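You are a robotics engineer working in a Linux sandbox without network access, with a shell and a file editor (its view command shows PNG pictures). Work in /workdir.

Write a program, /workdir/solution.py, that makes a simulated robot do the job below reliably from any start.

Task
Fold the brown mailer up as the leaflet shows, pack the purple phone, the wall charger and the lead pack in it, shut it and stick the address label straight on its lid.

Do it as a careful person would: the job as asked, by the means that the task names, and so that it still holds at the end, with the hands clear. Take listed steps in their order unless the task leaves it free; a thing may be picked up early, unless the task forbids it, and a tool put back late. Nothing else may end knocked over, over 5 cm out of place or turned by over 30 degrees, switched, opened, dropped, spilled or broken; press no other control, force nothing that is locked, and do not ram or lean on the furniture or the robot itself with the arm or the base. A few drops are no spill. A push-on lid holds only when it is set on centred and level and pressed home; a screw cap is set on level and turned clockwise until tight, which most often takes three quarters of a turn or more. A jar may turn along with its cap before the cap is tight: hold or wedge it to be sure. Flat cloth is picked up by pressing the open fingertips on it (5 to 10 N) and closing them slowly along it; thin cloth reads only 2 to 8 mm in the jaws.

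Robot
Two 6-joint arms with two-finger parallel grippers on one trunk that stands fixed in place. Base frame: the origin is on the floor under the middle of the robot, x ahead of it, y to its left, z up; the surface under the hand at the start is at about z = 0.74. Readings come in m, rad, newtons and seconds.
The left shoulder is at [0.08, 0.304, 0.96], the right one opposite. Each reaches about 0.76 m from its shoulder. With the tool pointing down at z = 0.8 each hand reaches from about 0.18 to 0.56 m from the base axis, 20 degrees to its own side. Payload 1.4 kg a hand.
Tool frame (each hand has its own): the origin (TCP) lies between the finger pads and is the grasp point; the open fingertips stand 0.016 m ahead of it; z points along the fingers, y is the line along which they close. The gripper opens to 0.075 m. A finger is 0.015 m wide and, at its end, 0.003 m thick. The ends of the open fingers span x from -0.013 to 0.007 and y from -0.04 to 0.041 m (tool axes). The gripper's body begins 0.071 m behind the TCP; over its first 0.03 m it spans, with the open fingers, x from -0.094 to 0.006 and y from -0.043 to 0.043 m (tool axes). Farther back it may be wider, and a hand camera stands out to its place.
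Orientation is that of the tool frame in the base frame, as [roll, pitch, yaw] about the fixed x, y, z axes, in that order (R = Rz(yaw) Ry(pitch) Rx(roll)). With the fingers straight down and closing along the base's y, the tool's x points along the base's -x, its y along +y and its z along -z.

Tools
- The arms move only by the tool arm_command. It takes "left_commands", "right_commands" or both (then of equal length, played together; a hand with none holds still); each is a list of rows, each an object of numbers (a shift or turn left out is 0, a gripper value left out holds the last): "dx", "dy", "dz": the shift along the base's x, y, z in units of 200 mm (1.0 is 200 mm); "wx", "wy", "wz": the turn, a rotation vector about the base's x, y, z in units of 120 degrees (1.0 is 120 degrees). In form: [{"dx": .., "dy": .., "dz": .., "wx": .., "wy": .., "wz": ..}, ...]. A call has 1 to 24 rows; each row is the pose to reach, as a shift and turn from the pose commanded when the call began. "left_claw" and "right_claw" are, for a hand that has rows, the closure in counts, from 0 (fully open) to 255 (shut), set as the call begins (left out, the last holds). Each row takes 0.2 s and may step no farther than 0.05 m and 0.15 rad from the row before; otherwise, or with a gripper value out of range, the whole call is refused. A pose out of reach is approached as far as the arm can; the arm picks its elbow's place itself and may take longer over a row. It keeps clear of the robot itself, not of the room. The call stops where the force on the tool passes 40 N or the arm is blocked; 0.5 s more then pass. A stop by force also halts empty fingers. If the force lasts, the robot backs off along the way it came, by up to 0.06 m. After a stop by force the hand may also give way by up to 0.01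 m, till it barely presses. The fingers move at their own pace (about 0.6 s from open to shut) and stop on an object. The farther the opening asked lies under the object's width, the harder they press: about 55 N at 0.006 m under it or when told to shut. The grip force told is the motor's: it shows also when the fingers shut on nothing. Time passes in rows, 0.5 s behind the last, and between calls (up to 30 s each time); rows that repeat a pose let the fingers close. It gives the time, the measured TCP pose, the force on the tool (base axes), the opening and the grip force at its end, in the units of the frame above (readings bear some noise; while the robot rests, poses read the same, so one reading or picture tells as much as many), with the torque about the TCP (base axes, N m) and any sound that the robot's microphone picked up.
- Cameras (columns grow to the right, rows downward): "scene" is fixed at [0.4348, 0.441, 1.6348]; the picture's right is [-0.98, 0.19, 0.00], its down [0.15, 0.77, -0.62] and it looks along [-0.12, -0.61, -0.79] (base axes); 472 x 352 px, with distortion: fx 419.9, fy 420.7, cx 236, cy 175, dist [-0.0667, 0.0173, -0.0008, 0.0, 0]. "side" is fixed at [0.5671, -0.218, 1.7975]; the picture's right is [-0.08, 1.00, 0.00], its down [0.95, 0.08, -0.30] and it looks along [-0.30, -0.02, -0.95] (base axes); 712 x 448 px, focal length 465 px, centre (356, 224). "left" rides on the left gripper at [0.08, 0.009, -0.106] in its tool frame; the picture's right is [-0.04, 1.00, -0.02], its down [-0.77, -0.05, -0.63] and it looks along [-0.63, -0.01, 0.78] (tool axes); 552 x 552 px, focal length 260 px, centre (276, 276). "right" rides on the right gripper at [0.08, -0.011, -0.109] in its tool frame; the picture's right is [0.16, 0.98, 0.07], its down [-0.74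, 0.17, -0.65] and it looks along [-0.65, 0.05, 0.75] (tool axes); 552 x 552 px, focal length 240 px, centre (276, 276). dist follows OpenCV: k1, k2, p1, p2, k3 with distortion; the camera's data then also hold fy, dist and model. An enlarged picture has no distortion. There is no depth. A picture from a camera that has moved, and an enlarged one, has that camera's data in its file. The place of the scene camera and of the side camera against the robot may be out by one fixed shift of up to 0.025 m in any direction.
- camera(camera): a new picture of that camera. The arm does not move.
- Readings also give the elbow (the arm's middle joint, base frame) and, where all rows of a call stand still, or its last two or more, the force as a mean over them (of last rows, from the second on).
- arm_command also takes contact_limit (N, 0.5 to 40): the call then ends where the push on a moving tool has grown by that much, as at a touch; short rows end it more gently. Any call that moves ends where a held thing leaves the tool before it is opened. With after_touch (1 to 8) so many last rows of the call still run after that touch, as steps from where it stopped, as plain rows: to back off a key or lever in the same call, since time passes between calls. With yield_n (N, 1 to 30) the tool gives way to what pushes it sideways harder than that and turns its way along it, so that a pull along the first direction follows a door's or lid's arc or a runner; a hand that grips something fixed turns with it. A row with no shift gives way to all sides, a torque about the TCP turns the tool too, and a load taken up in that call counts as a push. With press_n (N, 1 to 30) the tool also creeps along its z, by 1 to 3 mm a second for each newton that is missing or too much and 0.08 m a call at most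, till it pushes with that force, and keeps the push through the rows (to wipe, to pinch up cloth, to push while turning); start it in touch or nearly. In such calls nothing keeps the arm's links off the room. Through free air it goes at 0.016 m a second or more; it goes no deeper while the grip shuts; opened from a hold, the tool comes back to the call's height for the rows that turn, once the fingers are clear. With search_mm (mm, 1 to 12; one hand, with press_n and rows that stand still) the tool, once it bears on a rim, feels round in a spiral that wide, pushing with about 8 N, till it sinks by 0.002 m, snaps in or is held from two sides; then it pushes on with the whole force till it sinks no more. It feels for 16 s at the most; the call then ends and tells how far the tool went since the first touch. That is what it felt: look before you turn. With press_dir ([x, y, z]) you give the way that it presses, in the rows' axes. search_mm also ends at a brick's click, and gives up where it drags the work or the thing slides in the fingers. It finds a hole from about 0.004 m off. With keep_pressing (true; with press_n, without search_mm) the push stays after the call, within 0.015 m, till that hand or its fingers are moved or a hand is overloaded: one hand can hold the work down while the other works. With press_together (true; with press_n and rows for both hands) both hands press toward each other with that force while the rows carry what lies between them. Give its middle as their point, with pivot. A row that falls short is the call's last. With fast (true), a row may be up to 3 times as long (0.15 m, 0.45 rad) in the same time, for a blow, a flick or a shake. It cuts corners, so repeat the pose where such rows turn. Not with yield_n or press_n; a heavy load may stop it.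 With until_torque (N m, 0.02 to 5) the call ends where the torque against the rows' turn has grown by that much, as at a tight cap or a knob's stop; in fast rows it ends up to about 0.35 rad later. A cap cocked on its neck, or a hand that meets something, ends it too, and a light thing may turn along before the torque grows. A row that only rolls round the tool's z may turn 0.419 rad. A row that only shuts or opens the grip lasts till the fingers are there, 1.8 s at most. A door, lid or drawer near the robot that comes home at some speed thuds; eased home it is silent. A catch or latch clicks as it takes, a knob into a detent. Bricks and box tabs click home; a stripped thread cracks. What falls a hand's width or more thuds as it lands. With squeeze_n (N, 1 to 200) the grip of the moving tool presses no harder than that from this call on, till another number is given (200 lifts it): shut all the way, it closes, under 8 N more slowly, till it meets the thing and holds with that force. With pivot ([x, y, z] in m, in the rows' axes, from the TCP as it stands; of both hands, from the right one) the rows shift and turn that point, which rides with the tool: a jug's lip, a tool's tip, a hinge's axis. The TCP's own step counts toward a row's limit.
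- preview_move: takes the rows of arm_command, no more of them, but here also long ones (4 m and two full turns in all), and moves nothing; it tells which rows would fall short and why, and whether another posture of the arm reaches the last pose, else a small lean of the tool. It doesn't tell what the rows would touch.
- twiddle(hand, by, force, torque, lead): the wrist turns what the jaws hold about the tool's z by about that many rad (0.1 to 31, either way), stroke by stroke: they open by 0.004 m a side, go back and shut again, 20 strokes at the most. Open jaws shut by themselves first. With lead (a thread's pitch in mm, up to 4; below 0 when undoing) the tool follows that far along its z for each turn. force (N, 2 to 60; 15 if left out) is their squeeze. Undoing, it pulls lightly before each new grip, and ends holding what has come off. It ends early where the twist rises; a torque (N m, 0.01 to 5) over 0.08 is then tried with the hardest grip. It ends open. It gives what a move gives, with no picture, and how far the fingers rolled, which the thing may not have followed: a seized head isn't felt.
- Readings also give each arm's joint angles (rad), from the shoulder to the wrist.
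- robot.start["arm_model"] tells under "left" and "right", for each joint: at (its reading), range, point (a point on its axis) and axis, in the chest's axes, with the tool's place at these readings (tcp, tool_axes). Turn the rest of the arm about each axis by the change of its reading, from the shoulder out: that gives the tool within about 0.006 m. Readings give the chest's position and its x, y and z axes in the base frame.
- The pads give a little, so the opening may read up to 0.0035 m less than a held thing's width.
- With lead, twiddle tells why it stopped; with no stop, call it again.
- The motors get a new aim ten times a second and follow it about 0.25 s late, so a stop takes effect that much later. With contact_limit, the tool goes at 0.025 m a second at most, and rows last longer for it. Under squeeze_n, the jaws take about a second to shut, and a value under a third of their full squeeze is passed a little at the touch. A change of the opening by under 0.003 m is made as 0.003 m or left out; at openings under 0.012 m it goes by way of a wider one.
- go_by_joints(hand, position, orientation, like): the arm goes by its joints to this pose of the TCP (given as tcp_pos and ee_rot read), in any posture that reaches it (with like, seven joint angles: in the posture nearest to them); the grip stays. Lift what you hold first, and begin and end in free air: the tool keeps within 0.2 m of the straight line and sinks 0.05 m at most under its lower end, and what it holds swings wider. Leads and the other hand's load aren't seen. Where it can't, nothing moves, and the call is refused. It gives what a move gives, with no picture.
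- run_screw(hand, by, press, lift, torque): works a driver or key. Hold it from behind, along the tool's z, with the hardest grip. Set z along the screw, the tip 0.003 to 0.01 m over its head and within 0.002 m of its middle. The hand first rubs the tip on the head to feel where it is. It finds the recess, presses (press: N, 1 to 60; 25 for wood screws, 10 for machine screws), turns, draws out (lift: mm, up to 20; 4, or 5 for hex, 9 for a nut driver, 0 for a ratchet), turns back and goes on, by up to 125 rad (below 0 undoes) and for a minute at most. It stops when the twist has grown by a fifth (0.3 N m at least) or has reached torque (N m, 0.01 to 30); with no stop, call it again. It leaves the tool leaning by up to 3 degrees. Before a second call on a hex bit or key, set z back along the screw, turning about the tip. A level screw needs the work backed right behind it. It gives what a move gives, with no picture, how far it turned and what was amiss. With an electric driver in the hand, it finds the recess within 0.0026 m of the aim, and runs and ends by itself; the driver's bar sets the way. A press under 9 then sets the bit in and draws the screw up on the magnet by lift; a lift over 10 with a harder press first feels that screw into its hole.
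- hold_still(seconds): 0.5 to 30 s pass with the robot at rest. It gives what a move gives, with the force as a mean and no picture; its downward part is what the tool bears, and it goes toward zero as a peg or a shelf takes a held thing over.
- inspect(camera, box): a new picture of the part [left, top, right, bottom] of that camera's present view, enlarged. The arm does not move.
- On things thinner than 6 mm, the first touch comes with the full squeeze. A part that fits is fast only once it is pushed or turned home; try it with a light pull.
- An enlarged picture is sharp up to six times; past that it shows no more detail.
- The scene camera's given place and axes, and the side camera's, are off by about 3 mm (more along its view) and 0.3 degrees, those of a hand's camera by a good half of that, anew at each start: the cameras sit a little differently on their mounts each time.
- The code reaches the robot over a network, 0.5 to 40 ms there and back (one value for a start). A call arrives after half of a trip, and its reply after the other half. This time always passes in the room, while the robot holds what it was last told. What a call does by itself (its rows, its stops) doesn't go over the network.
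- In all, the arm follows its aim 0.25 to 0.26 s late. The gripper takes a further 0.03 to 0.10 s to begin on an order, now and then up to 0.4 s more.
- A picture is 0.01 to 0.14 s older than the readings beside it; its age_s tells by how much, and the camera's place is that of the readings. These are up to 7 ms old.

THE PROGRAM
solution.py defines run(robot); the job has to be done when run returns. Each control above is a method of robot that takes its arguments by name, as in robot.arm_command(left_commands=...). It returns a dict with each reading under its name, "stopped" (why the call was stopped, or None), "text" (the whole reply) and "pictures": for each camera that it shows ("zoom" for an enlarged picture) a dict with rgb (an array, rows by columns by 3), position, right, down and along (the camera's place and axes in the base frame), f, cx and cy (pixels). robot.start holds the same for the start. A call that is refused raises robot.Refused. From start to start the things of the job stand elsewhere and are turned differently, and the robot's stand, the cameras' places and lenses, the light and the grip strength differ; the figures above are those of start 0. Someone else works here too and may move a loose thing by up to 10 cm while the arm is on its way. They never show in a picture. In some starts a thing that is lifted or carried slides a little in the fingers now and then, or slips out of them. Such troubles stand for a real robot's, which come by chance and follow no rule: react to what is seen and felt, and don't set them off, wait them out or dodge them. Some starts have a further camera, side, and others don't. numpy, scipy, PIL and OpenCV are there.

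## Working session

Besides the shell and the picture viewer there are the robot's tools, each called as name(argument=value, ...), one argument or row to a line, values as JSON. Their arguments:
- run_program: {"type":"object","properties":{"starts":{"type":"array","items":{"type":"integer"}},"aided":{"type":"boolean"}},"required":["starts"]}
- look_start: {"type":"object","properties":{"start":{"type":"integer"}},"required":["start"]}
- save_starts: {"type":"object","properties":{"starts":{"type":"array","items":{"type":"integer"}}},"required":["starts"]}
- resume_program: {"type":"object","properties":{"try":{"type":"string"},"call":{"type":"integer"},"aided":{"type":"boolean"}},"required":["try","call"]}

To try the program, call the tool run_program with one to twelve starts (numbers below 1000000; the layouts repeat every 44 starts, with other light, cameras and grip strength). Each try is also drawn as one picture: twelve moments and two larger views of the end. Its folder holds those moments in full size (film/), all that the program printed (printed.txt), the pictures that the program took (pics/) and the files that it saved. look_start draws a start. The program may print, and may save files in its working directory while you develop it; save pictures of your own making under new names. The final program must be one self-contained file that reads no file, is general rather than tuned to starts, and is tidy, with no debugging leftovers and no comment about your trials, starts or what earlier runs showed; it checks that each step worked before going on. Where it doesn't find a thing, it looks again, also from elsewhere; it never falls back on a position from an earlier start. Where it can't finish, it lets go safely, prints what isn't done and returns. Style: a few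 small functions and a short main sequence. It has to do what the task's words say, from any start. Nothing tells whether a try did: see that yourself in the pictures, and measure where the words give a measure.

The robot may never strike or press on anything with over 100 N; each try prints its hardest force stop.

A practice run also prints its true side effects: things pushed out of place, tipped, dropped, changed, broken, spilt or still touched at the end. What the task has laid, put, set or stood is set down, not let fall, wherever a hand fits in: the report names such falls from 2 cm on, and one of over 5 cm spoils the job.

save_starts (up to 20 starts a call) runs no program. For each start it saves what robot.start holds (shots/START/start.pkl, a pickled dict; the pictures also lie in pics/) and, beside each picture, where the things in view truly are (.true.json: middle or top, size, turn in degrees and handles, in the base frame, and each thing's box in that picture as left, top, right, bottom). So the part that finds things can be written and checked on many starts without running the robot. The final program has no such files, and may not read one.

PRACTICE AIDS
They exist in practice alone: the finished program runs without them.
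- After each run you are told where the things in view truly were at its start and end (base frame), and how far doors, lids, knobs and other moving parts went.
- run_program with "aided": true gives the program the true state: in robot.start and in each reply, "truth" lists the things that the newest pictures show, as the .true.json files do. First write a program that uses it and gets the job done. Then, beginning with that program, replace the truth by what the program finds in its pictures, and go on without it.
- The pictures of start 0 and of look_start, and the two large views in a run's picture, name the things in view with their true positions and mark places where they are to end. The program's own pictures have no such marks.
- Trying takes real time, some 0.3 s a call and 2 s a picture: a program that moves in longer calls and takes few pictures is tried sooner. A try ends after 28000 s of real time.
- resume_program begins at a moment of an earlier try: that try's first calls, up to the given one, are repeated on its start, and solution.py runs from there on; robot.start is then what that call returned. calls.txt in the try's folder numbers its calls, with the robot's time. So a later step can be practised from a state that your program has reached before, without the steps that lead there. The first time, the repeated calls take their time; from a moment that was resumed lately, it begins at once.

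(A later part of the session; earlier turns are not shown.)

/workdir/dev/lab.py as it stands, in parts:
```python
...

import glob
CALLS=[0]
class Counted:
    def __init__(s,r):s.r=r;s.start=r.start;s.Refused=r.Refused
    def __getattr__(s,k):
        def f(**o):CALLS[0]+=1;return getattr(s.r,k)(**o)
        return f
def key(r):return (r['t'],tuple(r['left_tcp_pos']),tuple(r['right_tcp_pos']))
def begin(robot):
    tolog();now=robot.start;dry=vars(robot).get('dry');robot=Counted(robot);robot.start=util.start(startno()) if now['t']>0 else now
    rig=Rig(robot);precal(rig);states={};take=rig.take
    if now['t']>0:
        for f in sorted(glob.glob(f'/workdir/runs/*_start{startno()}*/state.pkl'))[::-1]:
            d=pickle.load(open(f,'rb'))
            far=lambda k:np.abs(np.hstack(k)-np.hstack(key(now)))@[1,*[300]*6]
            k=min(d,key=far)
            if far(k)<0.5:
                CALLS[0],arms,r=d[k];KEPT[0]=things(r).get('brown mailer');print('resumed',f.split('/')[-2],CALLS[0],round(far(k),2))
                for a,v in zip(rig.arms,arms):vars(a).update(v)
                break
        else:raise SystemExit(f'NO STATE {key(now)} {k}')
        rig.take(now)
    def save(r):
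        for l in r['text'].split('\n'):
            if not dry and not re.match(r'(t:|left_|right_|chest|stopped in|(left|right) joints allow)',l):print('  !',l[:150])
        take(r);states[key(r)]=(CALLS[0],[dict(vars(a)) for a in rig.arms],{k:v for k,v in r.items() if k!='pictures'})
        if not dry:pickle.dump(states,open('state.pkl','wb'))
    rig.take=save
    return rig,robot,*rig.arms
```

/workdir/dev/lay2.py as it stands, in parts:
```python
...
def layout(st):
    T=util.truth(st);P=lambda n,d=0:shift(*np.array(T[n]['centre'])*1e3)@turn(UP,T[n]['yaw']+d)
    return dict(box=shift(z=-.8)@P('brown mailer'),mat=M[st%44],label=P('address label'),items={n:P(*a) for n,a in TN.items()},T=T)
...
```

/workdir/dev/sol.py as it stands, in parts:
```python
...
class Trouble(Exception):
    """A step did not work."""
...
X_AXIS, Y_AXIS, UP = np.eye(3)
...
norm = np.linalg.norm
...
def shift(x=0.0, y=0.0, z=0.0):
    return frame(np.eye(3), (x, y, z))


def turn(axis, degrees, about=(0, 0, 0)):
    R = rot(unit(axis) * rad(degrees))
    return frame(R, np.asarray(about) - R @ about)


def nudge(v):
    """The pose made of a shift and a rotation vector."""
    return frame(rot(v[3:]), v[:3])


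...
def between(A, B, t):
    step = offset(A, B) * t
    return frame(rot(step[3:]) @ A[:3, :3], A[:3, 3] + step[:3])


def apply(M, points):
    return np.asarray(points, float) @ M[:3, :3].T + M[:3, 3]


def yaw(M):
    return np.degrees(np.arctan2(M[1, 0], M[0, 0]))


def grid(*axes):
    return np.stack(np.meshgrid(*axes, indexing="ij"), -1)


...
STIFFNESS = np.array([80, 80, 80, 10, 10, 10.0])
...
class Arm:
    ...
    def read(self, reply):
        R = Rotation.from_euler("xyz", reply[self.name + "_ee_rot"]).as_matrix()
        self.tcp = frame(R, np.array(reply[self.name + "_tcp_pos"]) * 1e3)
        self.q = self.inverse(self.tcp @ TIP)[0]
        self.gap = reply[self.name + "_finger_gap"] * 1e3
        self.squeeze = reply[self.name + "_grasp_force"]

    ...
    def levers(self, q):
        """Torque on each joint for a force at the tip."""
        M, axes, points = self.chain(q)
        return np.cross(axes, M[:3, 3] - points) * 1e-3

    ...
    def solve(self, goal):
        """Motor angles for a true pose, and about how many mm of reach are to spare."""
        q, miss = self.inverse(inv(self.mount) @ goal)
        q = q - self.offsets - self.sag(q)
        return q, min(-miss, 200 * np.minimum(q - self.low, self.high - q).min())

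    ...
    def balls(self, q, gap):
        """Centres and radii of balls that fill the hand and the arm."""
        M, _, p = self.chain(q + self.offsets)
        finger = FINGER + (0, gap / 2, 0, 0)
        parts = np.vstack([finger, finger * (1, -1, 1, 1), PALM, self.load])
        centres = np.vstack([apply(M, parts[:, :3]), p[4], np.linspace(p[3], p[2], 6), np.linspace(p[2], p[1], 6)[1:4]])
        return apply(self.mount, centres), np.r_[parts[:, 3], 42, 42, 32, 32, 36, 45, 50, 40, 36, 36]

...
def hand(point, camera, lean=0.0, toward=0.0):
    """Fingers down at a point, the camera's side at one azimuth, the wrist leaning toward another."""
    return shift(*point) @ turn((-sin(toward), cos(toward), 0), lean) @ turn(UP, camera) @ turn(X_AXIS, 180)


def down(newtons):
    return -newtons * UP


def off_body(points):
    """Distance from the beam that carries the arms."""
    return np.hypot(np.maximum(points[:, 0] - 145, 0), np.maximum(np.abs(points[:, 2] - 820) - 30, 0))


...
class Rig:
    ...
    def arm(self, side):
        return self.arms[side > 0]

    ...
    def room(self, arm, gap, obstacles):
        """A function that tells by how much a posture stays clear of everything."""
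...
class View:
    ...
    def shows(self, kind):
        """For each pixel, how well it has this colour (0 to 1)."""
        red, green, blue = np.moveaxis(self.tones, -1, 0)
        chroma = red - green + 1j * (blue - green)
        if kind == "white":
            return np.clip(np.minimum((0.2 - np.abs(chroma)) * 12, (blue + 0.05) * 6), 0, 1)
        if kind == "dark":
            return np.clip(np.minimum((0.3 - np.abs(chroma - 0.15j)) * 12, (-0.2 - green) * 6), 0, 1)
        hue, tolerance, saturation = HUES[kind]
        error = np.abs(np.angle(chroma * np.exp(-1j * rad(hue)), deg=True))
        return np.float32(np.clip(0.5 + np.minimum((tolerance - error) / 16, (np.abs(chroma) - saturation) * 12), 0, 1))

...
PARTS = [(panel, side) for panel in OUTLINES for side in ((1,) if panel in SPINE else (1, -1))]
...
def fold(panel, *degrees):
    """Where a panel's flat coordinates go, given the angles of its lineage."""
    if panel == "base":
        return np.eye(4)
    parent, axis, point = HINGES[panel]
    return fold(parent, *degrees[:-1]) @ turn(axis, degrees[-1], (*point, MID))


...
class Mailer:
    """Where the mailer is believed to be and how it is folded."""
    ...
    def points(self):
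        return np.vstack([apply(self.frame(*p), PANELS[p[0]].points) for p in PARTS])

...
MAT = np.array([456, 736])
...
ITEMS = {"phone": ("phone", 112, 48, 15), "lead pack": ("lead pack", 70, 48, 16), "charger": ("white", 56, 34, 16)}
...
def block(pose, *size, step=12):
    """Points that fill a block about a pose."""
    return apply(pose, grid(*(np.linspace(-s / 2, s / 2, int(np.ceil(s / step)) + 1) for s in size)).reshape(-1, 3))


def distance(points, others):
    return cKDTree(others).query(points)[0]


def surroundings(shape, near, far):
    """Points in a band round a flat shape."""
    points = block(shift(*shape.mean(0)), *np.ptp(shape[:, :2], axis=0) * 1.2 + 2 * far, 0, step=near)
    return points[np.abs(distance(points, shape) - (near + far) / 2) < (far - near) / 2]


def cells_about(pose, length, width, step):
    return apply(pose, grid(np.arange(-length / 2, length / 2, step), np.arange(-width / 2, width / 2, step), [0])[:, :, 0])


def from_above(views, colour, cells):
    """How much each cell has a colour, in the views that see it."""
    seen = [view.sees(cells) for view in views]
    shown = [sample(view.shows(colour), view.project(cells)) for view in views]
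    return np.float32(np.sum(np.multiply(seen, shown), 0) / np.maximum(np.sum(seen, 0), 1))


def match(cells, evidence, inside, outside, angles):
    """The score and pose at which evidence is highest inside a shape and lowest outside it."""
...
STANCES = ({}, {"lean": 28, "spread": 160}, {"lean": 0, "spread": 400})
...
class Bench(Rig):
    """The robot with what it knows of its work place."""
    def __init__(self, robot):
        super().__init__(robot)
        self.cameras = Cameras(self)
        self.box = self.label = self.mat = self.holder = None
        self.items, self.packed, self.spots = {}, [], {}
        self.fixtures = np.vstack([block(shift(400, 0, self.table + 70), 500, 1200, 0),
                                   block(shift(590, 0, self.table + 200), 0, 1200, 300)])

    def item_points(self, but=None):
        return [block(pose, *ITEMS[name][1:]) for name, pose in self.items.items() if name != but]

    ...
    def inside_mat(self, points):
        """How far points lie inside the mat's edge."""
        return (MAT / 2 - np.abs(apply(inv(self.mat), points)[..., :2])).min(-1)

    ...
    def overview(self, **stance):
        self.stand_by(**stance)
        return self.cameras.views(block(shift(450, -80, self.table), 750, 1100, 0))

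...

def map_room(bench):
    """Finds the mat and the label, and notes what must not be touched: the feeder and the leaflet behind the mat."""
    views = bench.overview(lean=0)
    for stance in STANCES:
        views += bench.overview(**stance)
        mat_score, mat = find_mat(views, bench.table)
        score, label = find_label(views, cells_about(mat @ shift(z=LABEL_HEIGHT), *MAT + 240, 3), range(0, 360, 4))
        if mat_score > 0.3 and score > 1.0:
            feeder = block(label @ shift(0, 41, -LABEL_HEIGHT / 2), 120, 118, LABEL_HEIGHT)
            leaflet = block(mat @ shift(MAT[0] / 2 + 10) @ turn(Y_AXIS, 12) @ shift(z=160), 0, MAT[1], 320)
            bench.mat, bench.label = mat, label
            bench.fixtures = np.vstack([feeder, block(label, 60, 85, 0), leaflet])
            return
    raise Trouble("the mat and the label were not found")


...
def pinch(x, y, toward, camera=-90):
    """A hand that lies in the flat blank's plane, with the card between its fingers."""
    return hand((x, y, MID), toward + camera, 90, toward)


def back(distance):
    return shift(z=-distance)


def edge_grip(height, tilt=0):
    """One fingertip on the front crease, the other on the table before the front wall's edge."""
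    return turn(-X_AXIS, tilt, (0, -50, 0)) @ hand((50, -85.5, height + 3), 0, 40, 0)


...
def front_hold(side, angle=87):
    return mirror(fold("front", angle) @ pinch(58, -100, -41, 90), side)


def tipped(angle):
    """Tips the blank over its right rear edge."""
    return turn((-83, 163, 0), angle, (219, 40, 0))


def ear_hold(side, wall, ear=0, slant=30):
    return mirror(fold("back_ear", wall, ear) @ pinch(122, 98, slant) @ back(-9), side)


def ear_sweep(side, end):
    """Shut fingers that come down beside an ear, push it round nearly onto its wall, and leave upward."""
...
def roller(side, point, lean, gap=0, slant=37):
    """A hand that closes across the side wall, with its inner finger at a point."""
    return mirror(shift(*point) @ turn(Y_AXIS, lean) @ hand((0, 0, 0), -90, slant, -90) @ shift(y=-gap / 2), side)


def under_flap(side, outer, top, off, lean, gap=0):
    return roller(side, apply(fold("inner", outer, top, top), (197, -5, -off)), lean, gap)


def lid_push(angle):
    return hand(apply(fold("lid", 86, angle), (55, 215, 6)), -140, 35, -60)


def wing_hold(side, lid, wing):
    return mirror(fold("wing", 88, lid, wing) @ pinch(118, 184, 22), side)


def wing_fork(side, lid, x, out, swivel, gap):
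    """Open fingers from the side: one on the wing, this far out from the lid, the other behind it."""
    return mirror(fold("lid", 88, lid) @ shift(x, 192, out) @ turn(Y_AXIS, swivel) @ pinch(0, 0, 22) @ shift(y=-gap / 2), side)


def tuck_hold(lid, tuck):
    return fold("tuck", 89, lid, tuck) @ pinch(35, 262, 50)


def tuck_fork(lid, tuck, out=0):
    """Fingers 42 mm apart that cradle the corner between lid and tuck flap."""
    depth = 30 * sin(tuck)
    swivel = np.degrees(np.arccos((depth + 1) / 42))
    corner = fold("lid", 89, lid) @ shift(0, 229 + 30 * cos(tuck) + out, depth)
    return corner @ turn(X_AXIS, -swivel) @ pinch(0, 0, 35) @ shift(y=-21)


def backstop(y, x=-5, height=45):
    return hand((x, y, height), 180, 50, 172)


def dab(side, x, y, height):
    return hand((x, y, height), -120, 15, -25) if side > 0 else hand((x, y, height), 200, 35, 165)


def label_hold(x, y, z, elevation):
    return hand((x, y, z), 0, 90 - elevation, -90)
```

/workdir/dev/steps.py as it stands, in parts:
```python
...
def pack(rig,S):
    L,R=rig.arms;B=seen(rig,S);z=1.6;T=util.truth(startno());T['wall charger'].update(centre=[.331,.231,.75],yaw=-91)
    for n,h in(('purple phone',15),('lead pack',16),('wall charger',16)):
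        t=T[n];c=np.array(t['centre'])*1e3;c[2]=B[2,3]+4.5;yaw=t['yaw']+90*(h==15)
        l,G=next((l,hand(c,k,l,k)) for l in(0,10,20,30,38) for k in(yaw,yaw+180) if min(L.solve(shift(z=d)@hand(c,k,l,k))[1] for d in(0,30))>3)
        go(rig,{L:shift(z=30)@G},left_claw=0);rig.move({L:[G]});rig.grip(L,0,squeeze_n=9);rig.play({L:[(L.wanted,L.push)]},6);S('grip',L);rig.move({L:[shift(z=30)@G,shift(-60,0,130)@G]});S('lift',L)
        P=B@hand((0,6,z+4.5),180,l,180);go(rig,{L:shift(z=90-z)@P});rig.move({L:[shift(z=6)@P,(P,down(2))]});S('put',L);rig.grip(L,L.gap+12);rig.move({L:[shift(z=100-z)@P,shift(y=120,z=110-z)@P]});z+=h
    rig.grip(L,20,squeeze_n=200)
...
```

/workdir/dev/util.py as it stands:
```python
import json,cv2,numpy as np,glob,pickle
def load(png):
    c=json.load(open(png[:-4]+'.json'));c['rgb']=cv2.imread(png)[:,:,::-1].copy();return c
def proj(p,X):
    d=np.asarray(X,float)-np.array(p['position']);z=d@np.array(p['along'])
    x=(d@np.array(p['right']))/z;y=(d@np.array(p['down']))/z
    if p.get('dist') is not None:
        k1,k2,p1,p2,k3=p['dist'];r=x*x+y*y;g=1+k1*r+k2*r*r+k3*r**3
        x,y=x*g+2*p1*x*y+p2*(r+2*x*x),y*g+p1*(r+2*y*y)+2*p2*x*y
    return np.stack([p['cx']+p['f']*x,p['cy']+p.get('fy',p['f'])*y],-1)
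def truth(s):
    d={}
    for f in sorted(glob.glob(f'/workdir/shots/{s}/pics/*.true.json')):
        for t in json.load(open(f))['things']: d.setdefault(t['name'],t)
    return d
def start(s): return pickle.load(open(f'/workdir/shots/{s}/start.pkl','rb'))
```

View /tmp/m.png

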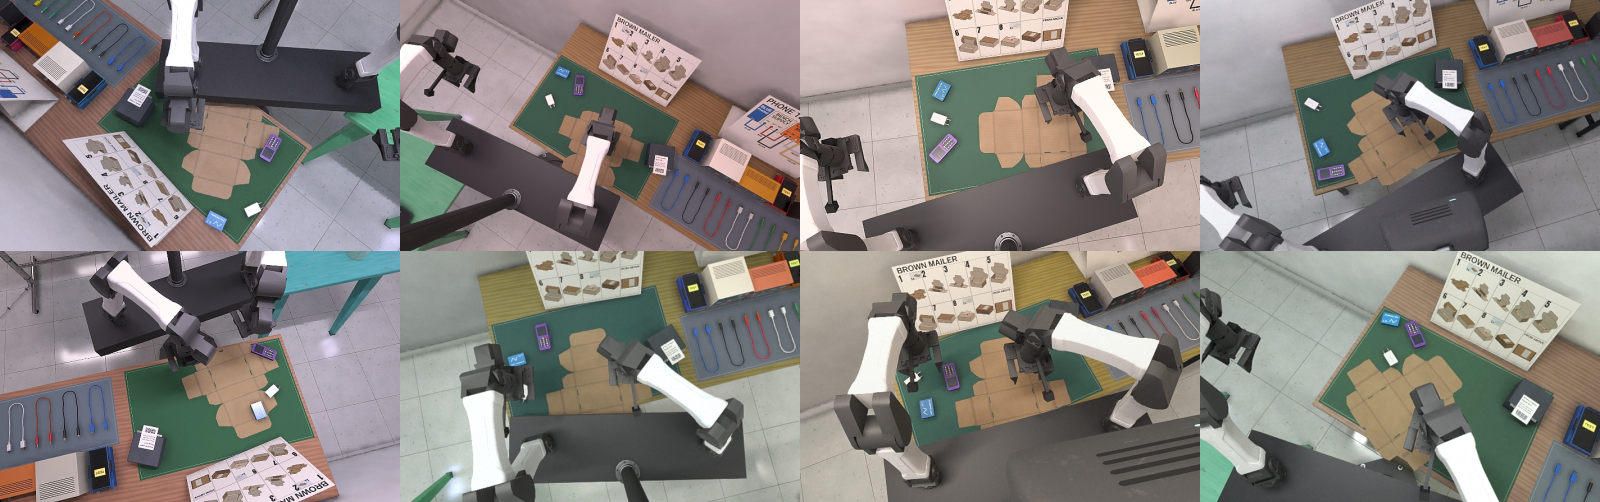

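```bash
cd /workdir && python3 - <<'E'
import re
def sub(f,a,b,n=1):
    s=open(f).read();assert a in s,(f,a);open(f,'w').write(s.replace(a,b,n))
open('dev/ed.py','w').write('''import glob
def sub(a,b):
    hits=[f for f in glob.glob('/workdir/src/*.py') if a in open(f).read()]
    assert len(hits)==1 and open(hits[0]).read().count(a)==1,(len(hits),a[:70])
    s=open(hits[0]).read();open(hits[0],'w').write(s.replace(a,b))
def put(text,after=None):
    """replaces (or inserts after another) each top-level def/method in text"""
    import re
    text=text.strip('\\n')+'\\n';ind=re.match(' *',text).group()
    for t in re.split(r'\\n+(?=%sdef )'%ind,text):
        name=re.match(r' *def (\\w+)',t).group(1);t=t.rstrip('\\n')+'\\n'
        for n in(name,after):
            pat=re.compile(r'^%sdef %s\\(.*\\n(?:\\n*%s .*\\n)+'%(ind,n,ind),re.M)
            hits=[f for f in glob.glob('/workdir/src/*.py') if pat.search(open(f).read())]
            if hits:break
        assert len(hits)==1,(name,hits)
        s=open(hits[0]).read();assert len(pat.findall(s))==1,name
        open(hits[0],'w').write(pat.sub(lambda m:t if n==name else m.group()+('\\n' if ind else '\\n\\n')+t,s));after=name
def drop(*names):
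    import re
    for n in names:
        pat=re.compile(r'^( *)def %s\\(.*\\n(?:\\n*\\1 .*\\n)+\\n*'%n,re.M)
        f,=[f for f in glob.glob('/workdir/src/*.py') if pat.search(open(f).read())];s=open(f).read();open(f,'w').write(pat.sub('',s,1))
''')
E
cat > show <<'E'
#!/usr/bin/env python3
import sys,re,glob
s=''.join(open(f).read() for f in sorted(glob.glob('/workdir/src/*.py')))
for n in sys.argv[1:]:
    for m in re.finditer(r'^( *)def %s\(.*\n(?:\n*\1 .*\n)+'%n,s,re.M):print(m.group())
E
chmod +x show
sed -i 's,^cat,LC_ALL=C; cat,' build
./py <<'E'
from ed import *
sub('''        if kind == "white":''','''        if kind == "thing":
            return np.clip(1 - self.card - self.shows("mat"), 0, 1)
        if kind == "white":''')
put('''
def find_item(views, name, cells, allowed):
    """The score and pose, with x along it, of one of the things to pack."""
    colour, length, width, _ = ITEMS[name]
    shape = block(np.eye(4), length - 2, width - 2, 0, step=2)
    evidence = (from_above(views, colour, cells) + from_above(views, "thing", cells)) / 2
    return match(cells, evidence * allowed, shape, surroundings(shape, 2, 12), range(0, 180, 3))

def find_items(bench):
    """Finds the things that are still to be packed."""
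    views, wanted = [], [name for name in ITEMS if name not in bench.packed]
    for stance in STANCES:
        views += bench.overview(**stance)
        bench.items = {}
        missing = [name for name in wanted if not spot_item(bench, views, name, bench.mat, MAT + 60, 3)]
        if not missing:
            return
    raise Trouble("not found: " + ", ".join(missing))
''')
put('''
def spot_item(bench, views, name, about, size, step):
    """Seeks a thing in an area about a pose and notes where it is; returns whether it was there."""
    cells = cells_about(shift(z=bench.table + 8 - about[2, 3]) @ about, *size, step)
    others = np.vstack([bench.fixtures.data, *bench.item_points(but=name)])
    score, pose = find_item(views, name, cells, (bench.inside_mat(cells) > -8) & (distance(cells, others) > 10))
    if score > 0.35:
        bench.items[name] = pose
    return score > 0.35
''','map_room')
sub('''        self.fixtures = np.vstack([block(shift(400, 0, self.table + 70), 500, 1200, 0),
                                   block(shift(590, 0, self.table + 200), 0, 1200, 300)])''','''        self.fixtures = cKDTree(np.vstack([block(shift(400, 0, self.table + 70), 500, 1200, 0),
                                           block(shift(590, 0, self.table + 200), 0, 1200, 300)]))''')
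sub("bench.fixtures = np.vstack([feeder, block(label, 60, 85, 0), leaflet])","bench.fixtures = cKDTree(np.vstack([feeder, block(label, 60, 85, 0), leaflet]))")
put('''
    def obstacles(self):
        return np.vstack([self.fixtures.data, *self.item_points()] + ([self.box.points()] if self.box else []))

    def ease(self, arm, pose, gap=0, newtons=0):
        """How many mm a pose, pressing down with a force, has to spare: of reach and of room."""
        q, spare = arm.solve(pose)
        if spare < -30:
            return spare
        centres, radii = arm.balls(q, gap)
        aimed = arm.balls(np.clip(q + arm.levers(q) @ down(newtons) / STIFFNESS, arm.low, arm.high), gap)[0]
        return min(spare, (np.minimum(self.fixtures.query(centres)[0] - 5, off_body(aimed) - 18) - radii).min())
''')
put('''
def front_twist(angle, height=45):
    return fold("front", angle) @ pinch(50, -56 - height, -50, 90)
''')
put('''
def grasp(lean):
    """In a thing's own axes: the hand that takes it across its width."""
    return hand((0, 0, -3.5), 0, lean, 0)

def in_box(side, height):
    return shift(0, 6, height) @ turn(UP, 90 - 90 * side)
''','dab')
E
cat > src/8_planning.py <<'E'
# ---------------------------------------------------------------- where to work

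AMPLE = 15


def shape(**angles):
    return Mailer(np.eye(4), np.array([angles.get(panel, 0.0) for panel, _ in PARTS])).points()[::4]


def stages():
    """For each stage of the work, the mailer's shape and the hardest poses: side, pose, gap and force downward."""
    def side_wall(side):
        poses = [ear_sweep(side, end)[0][i] for end in (1, -1) for i in (0, 3, -1)]
        poses += [roller(side, (x, -5, z), 55) for x, z in ((250, 80), (240, 25), (195, 14))]
        return [(side, pose, 0, 0) for pose in poses] + rolling(side) + [
            (side, under_flap(side, 68, 6, 2, 28, 66), 66, 0), (-side, front_hold(-side), 0, 12),
            (-side, front_hold(-side) @ back(50), 40, 0)]

    def rolling(side):
        return [(side, under_flap(side, 90, 52, 0, 0, 66), 66, 2), (side, roller(side, (88, 16, 10), -3, 0, 45), 10, 14)]

    flat, walled = shape(), shape(front=90, back=88, lid=-38)
    erect = shape(front=90, back=90, lid=-30, front_ear=90, back_ear=90, outer=90, top=90, inner=90)
    wings = [(side, pose, 50, 0) for side in (1, -1) for pose in (
        wing_hold(side, -20, 22) @ back(50), wing_hold(side, -20, 89), wing_fork(side, -17, 145, 22, -76, 56),
        wing_fork(side, -14, 80, 36, -70, 56), wing_fork(side, -12, 52, 18, -5, 17))]
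    return {
        "front lift": (flat, [(1, edge_grip(-1, -4), 75, 16), (1, edge_grip(-1, 43), 60, 16)]),
        "front crease": (flat, [(1, front_twist(145), 7, 9), (1, front_twist(92), 0, 7)]),
        "back lift": (flat, [(-1, tipped(13) @ ear_hold(-1, 0, 20, -8) @ back(far), 60, 0) for far in (0, 60)]
                      + [(-1, ear_hold(-1, 90), 0, 4), (1, front_hold(1) @ back(50), 30, 0)]),
        "back crease": (walled, [(-1, ear_hold(-1, wall, ear), 0, 8) for wall, ear in ((156, -32), (110, -5))]),
        "left side": (walled, side_wall(-1)),
        "left roll": (walled, rolling(-1) + [(1, ear_hold(1, 76, 0, 34) @ back(50), 45, 0), (1, ear_hold(1, 95, 0, 34), 0, 5),
                                             (1, front_hold(1) @ back(50), 30, 0)]),
        "right side": (walled, side_wall(1) + [(1, lid_push(-38), 0, 0)]),
        "packing": (erect, [(side, pose, 50, 0) for side in (1, -1) for pose in (
            in_box(side, 10) @ grasp(0), in_box(side, 90) @ grasp(0), front_hold(side), wing_hold(side, -20, 22))]),
        "lid": (erect, wings + [(1, tuck_hold(-20, 28), 50, 0), (1, tuck_hold(-30, 105), 0, 3), (1, tuck_hold(25, 50), 0, 3),
                                (1, tuck_fork(69, 114), 42, 0), (-1, backstop(80), 0, 0), (-1, dab(-1, 30, 25, 63), 0, 5),
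                                (1, label_hold(30, -60, 80, 30), 12, 0)])}


def choose_spot(bench, near, points, poses):
    """The mailer's pose, near a given one, at which the hands' poses are easiest."""
    def margins(spot):
        yield from (bench.ease(bench.arm(side), spot @ pose, *rest) for side, pose, *rest in poses)
        yield bench.inside_mat(apply(spot, [(x, points[:, 1].min(), 0) for x in (0, 60)])).min()
        yield bench.fixtures.query(apply(spot, points))[0].min() - 8

    spots = grid(range(280, 450, 10), range(-160, 170, 20), range(-130, -45, 5)).reshape(-1, 3)
    costs = norm((spots - (*near[:2, 3], yaw(near))) * (1, 1, 3), axis=1) / 20
    best = (-np.inf, None)
    for cost, (x, y, angle) in zip(np.sort(costs), spots[costs.argsort()]):
        spot, least = shift(x, y, bench.table) @ turn(UP, angle), AMPLE
        if AMPLE - cost <= best[0]:
            break
        if all((least := min(least, margin)) - cost > best[0] for margin in margins(spot)):
            best = least - cost, spot
    return best[1]


def plan_spots(bench):
    """The arms' reach is short, so the mailer is moved a little from stage to stage."""
    spot = middle = shift(385, 0, bench.table) @ turn(UP, -90)
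    for name, stage in stages().items():
        spot = bench.spots[name] = choose_spot(bench, between(spot, middle, 0.5), *stage)


E
./build; cat > dev/spots.py <<'E'
from lay2 import *
import sol,time
def bench_of(st):
    class Rb:start=util.start(st)
    b=Bench(Rb());l=layout(st);b.box=Mailer(l['box']);b.table=l['box'][2,3];b.overview=lambda **k:[]
    for a in b.arms:a.mount=shift(*a.points[0])@nudge(np.r_[0,0,0,0,-.012,0])@shift(*-a.points[0])
    sol.find_mat=lambda *a:(1,l['mat']);sol.find_label=lambda *a:(2,l['label']);map_room(b);b.items=l['items'];return b
if __name__=='__main__':
  S=stages()
  for st in map(int,sys.argv[1:]):
    b=bench_of(st);t=time.time();plan_spots(b);o=''
    for n,B in b.spots.items():
        P,H=S[n];e=[b.ease(b.arm(s),B@p,*r) for s,p,*r in H]+[b.fixtures.query(apply(B,P))[0].min()-8,b.inside_mat(apply(B,[(x,P[:,1].min(),0) for x in(0,60)])).min()]
        i=np.argmin(e);o+=f"|{B[0,3]:.0f},{B[1,3]:.0f},{yaw(B):.0f}"+(f" {min(e):.0f}@{i if i<len(H) else 'fm'[i-len(H)]}" if min(e)<10 else '')
    print(st,f'{time.time()-t:.0f}s',o)
E
./py dev/spots.py 4 0 30 19 8 20
```

```text
4 0s |380,0,-90|380,0,-95|380,0,-95|380,-20,-85|380,0,-90|370,20,-95|380,20,-95|380,0,-95|380,0,-95
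0 0s |380,0,-90|380,0,-95|380,0,-95|380,-20,-85|380,0,-90|380,0,-90|380,0,-90|380,0,-90|380,0,-90
30 25s |330,120,-70|330,100,-90|330,100,-90|420,120,-60|380,120,-95|370,120,-115|380,60,-95 -12@1|370,40,-90|370,40,-90
19 8s |360,40,-85|360,60,-95|360,40,-85|350,20,-80|370,20,-95|350,-20,-105|380,-20,-100 3@0|370,0,-95|370,0,-95
8 8s |380,40,-95|380,40,-100|380,40,-95|330,0,-85|370,20,-95|360,40,-115|330,160,-85 4@10|350,60,-85|380,40,-85
20 0s |380,0,-90|380,0,-95|380,0,-95|380,-20,-85|380,0,-90|380,0,-90|380,0,-90|380,0,-90|390,0,-90
```

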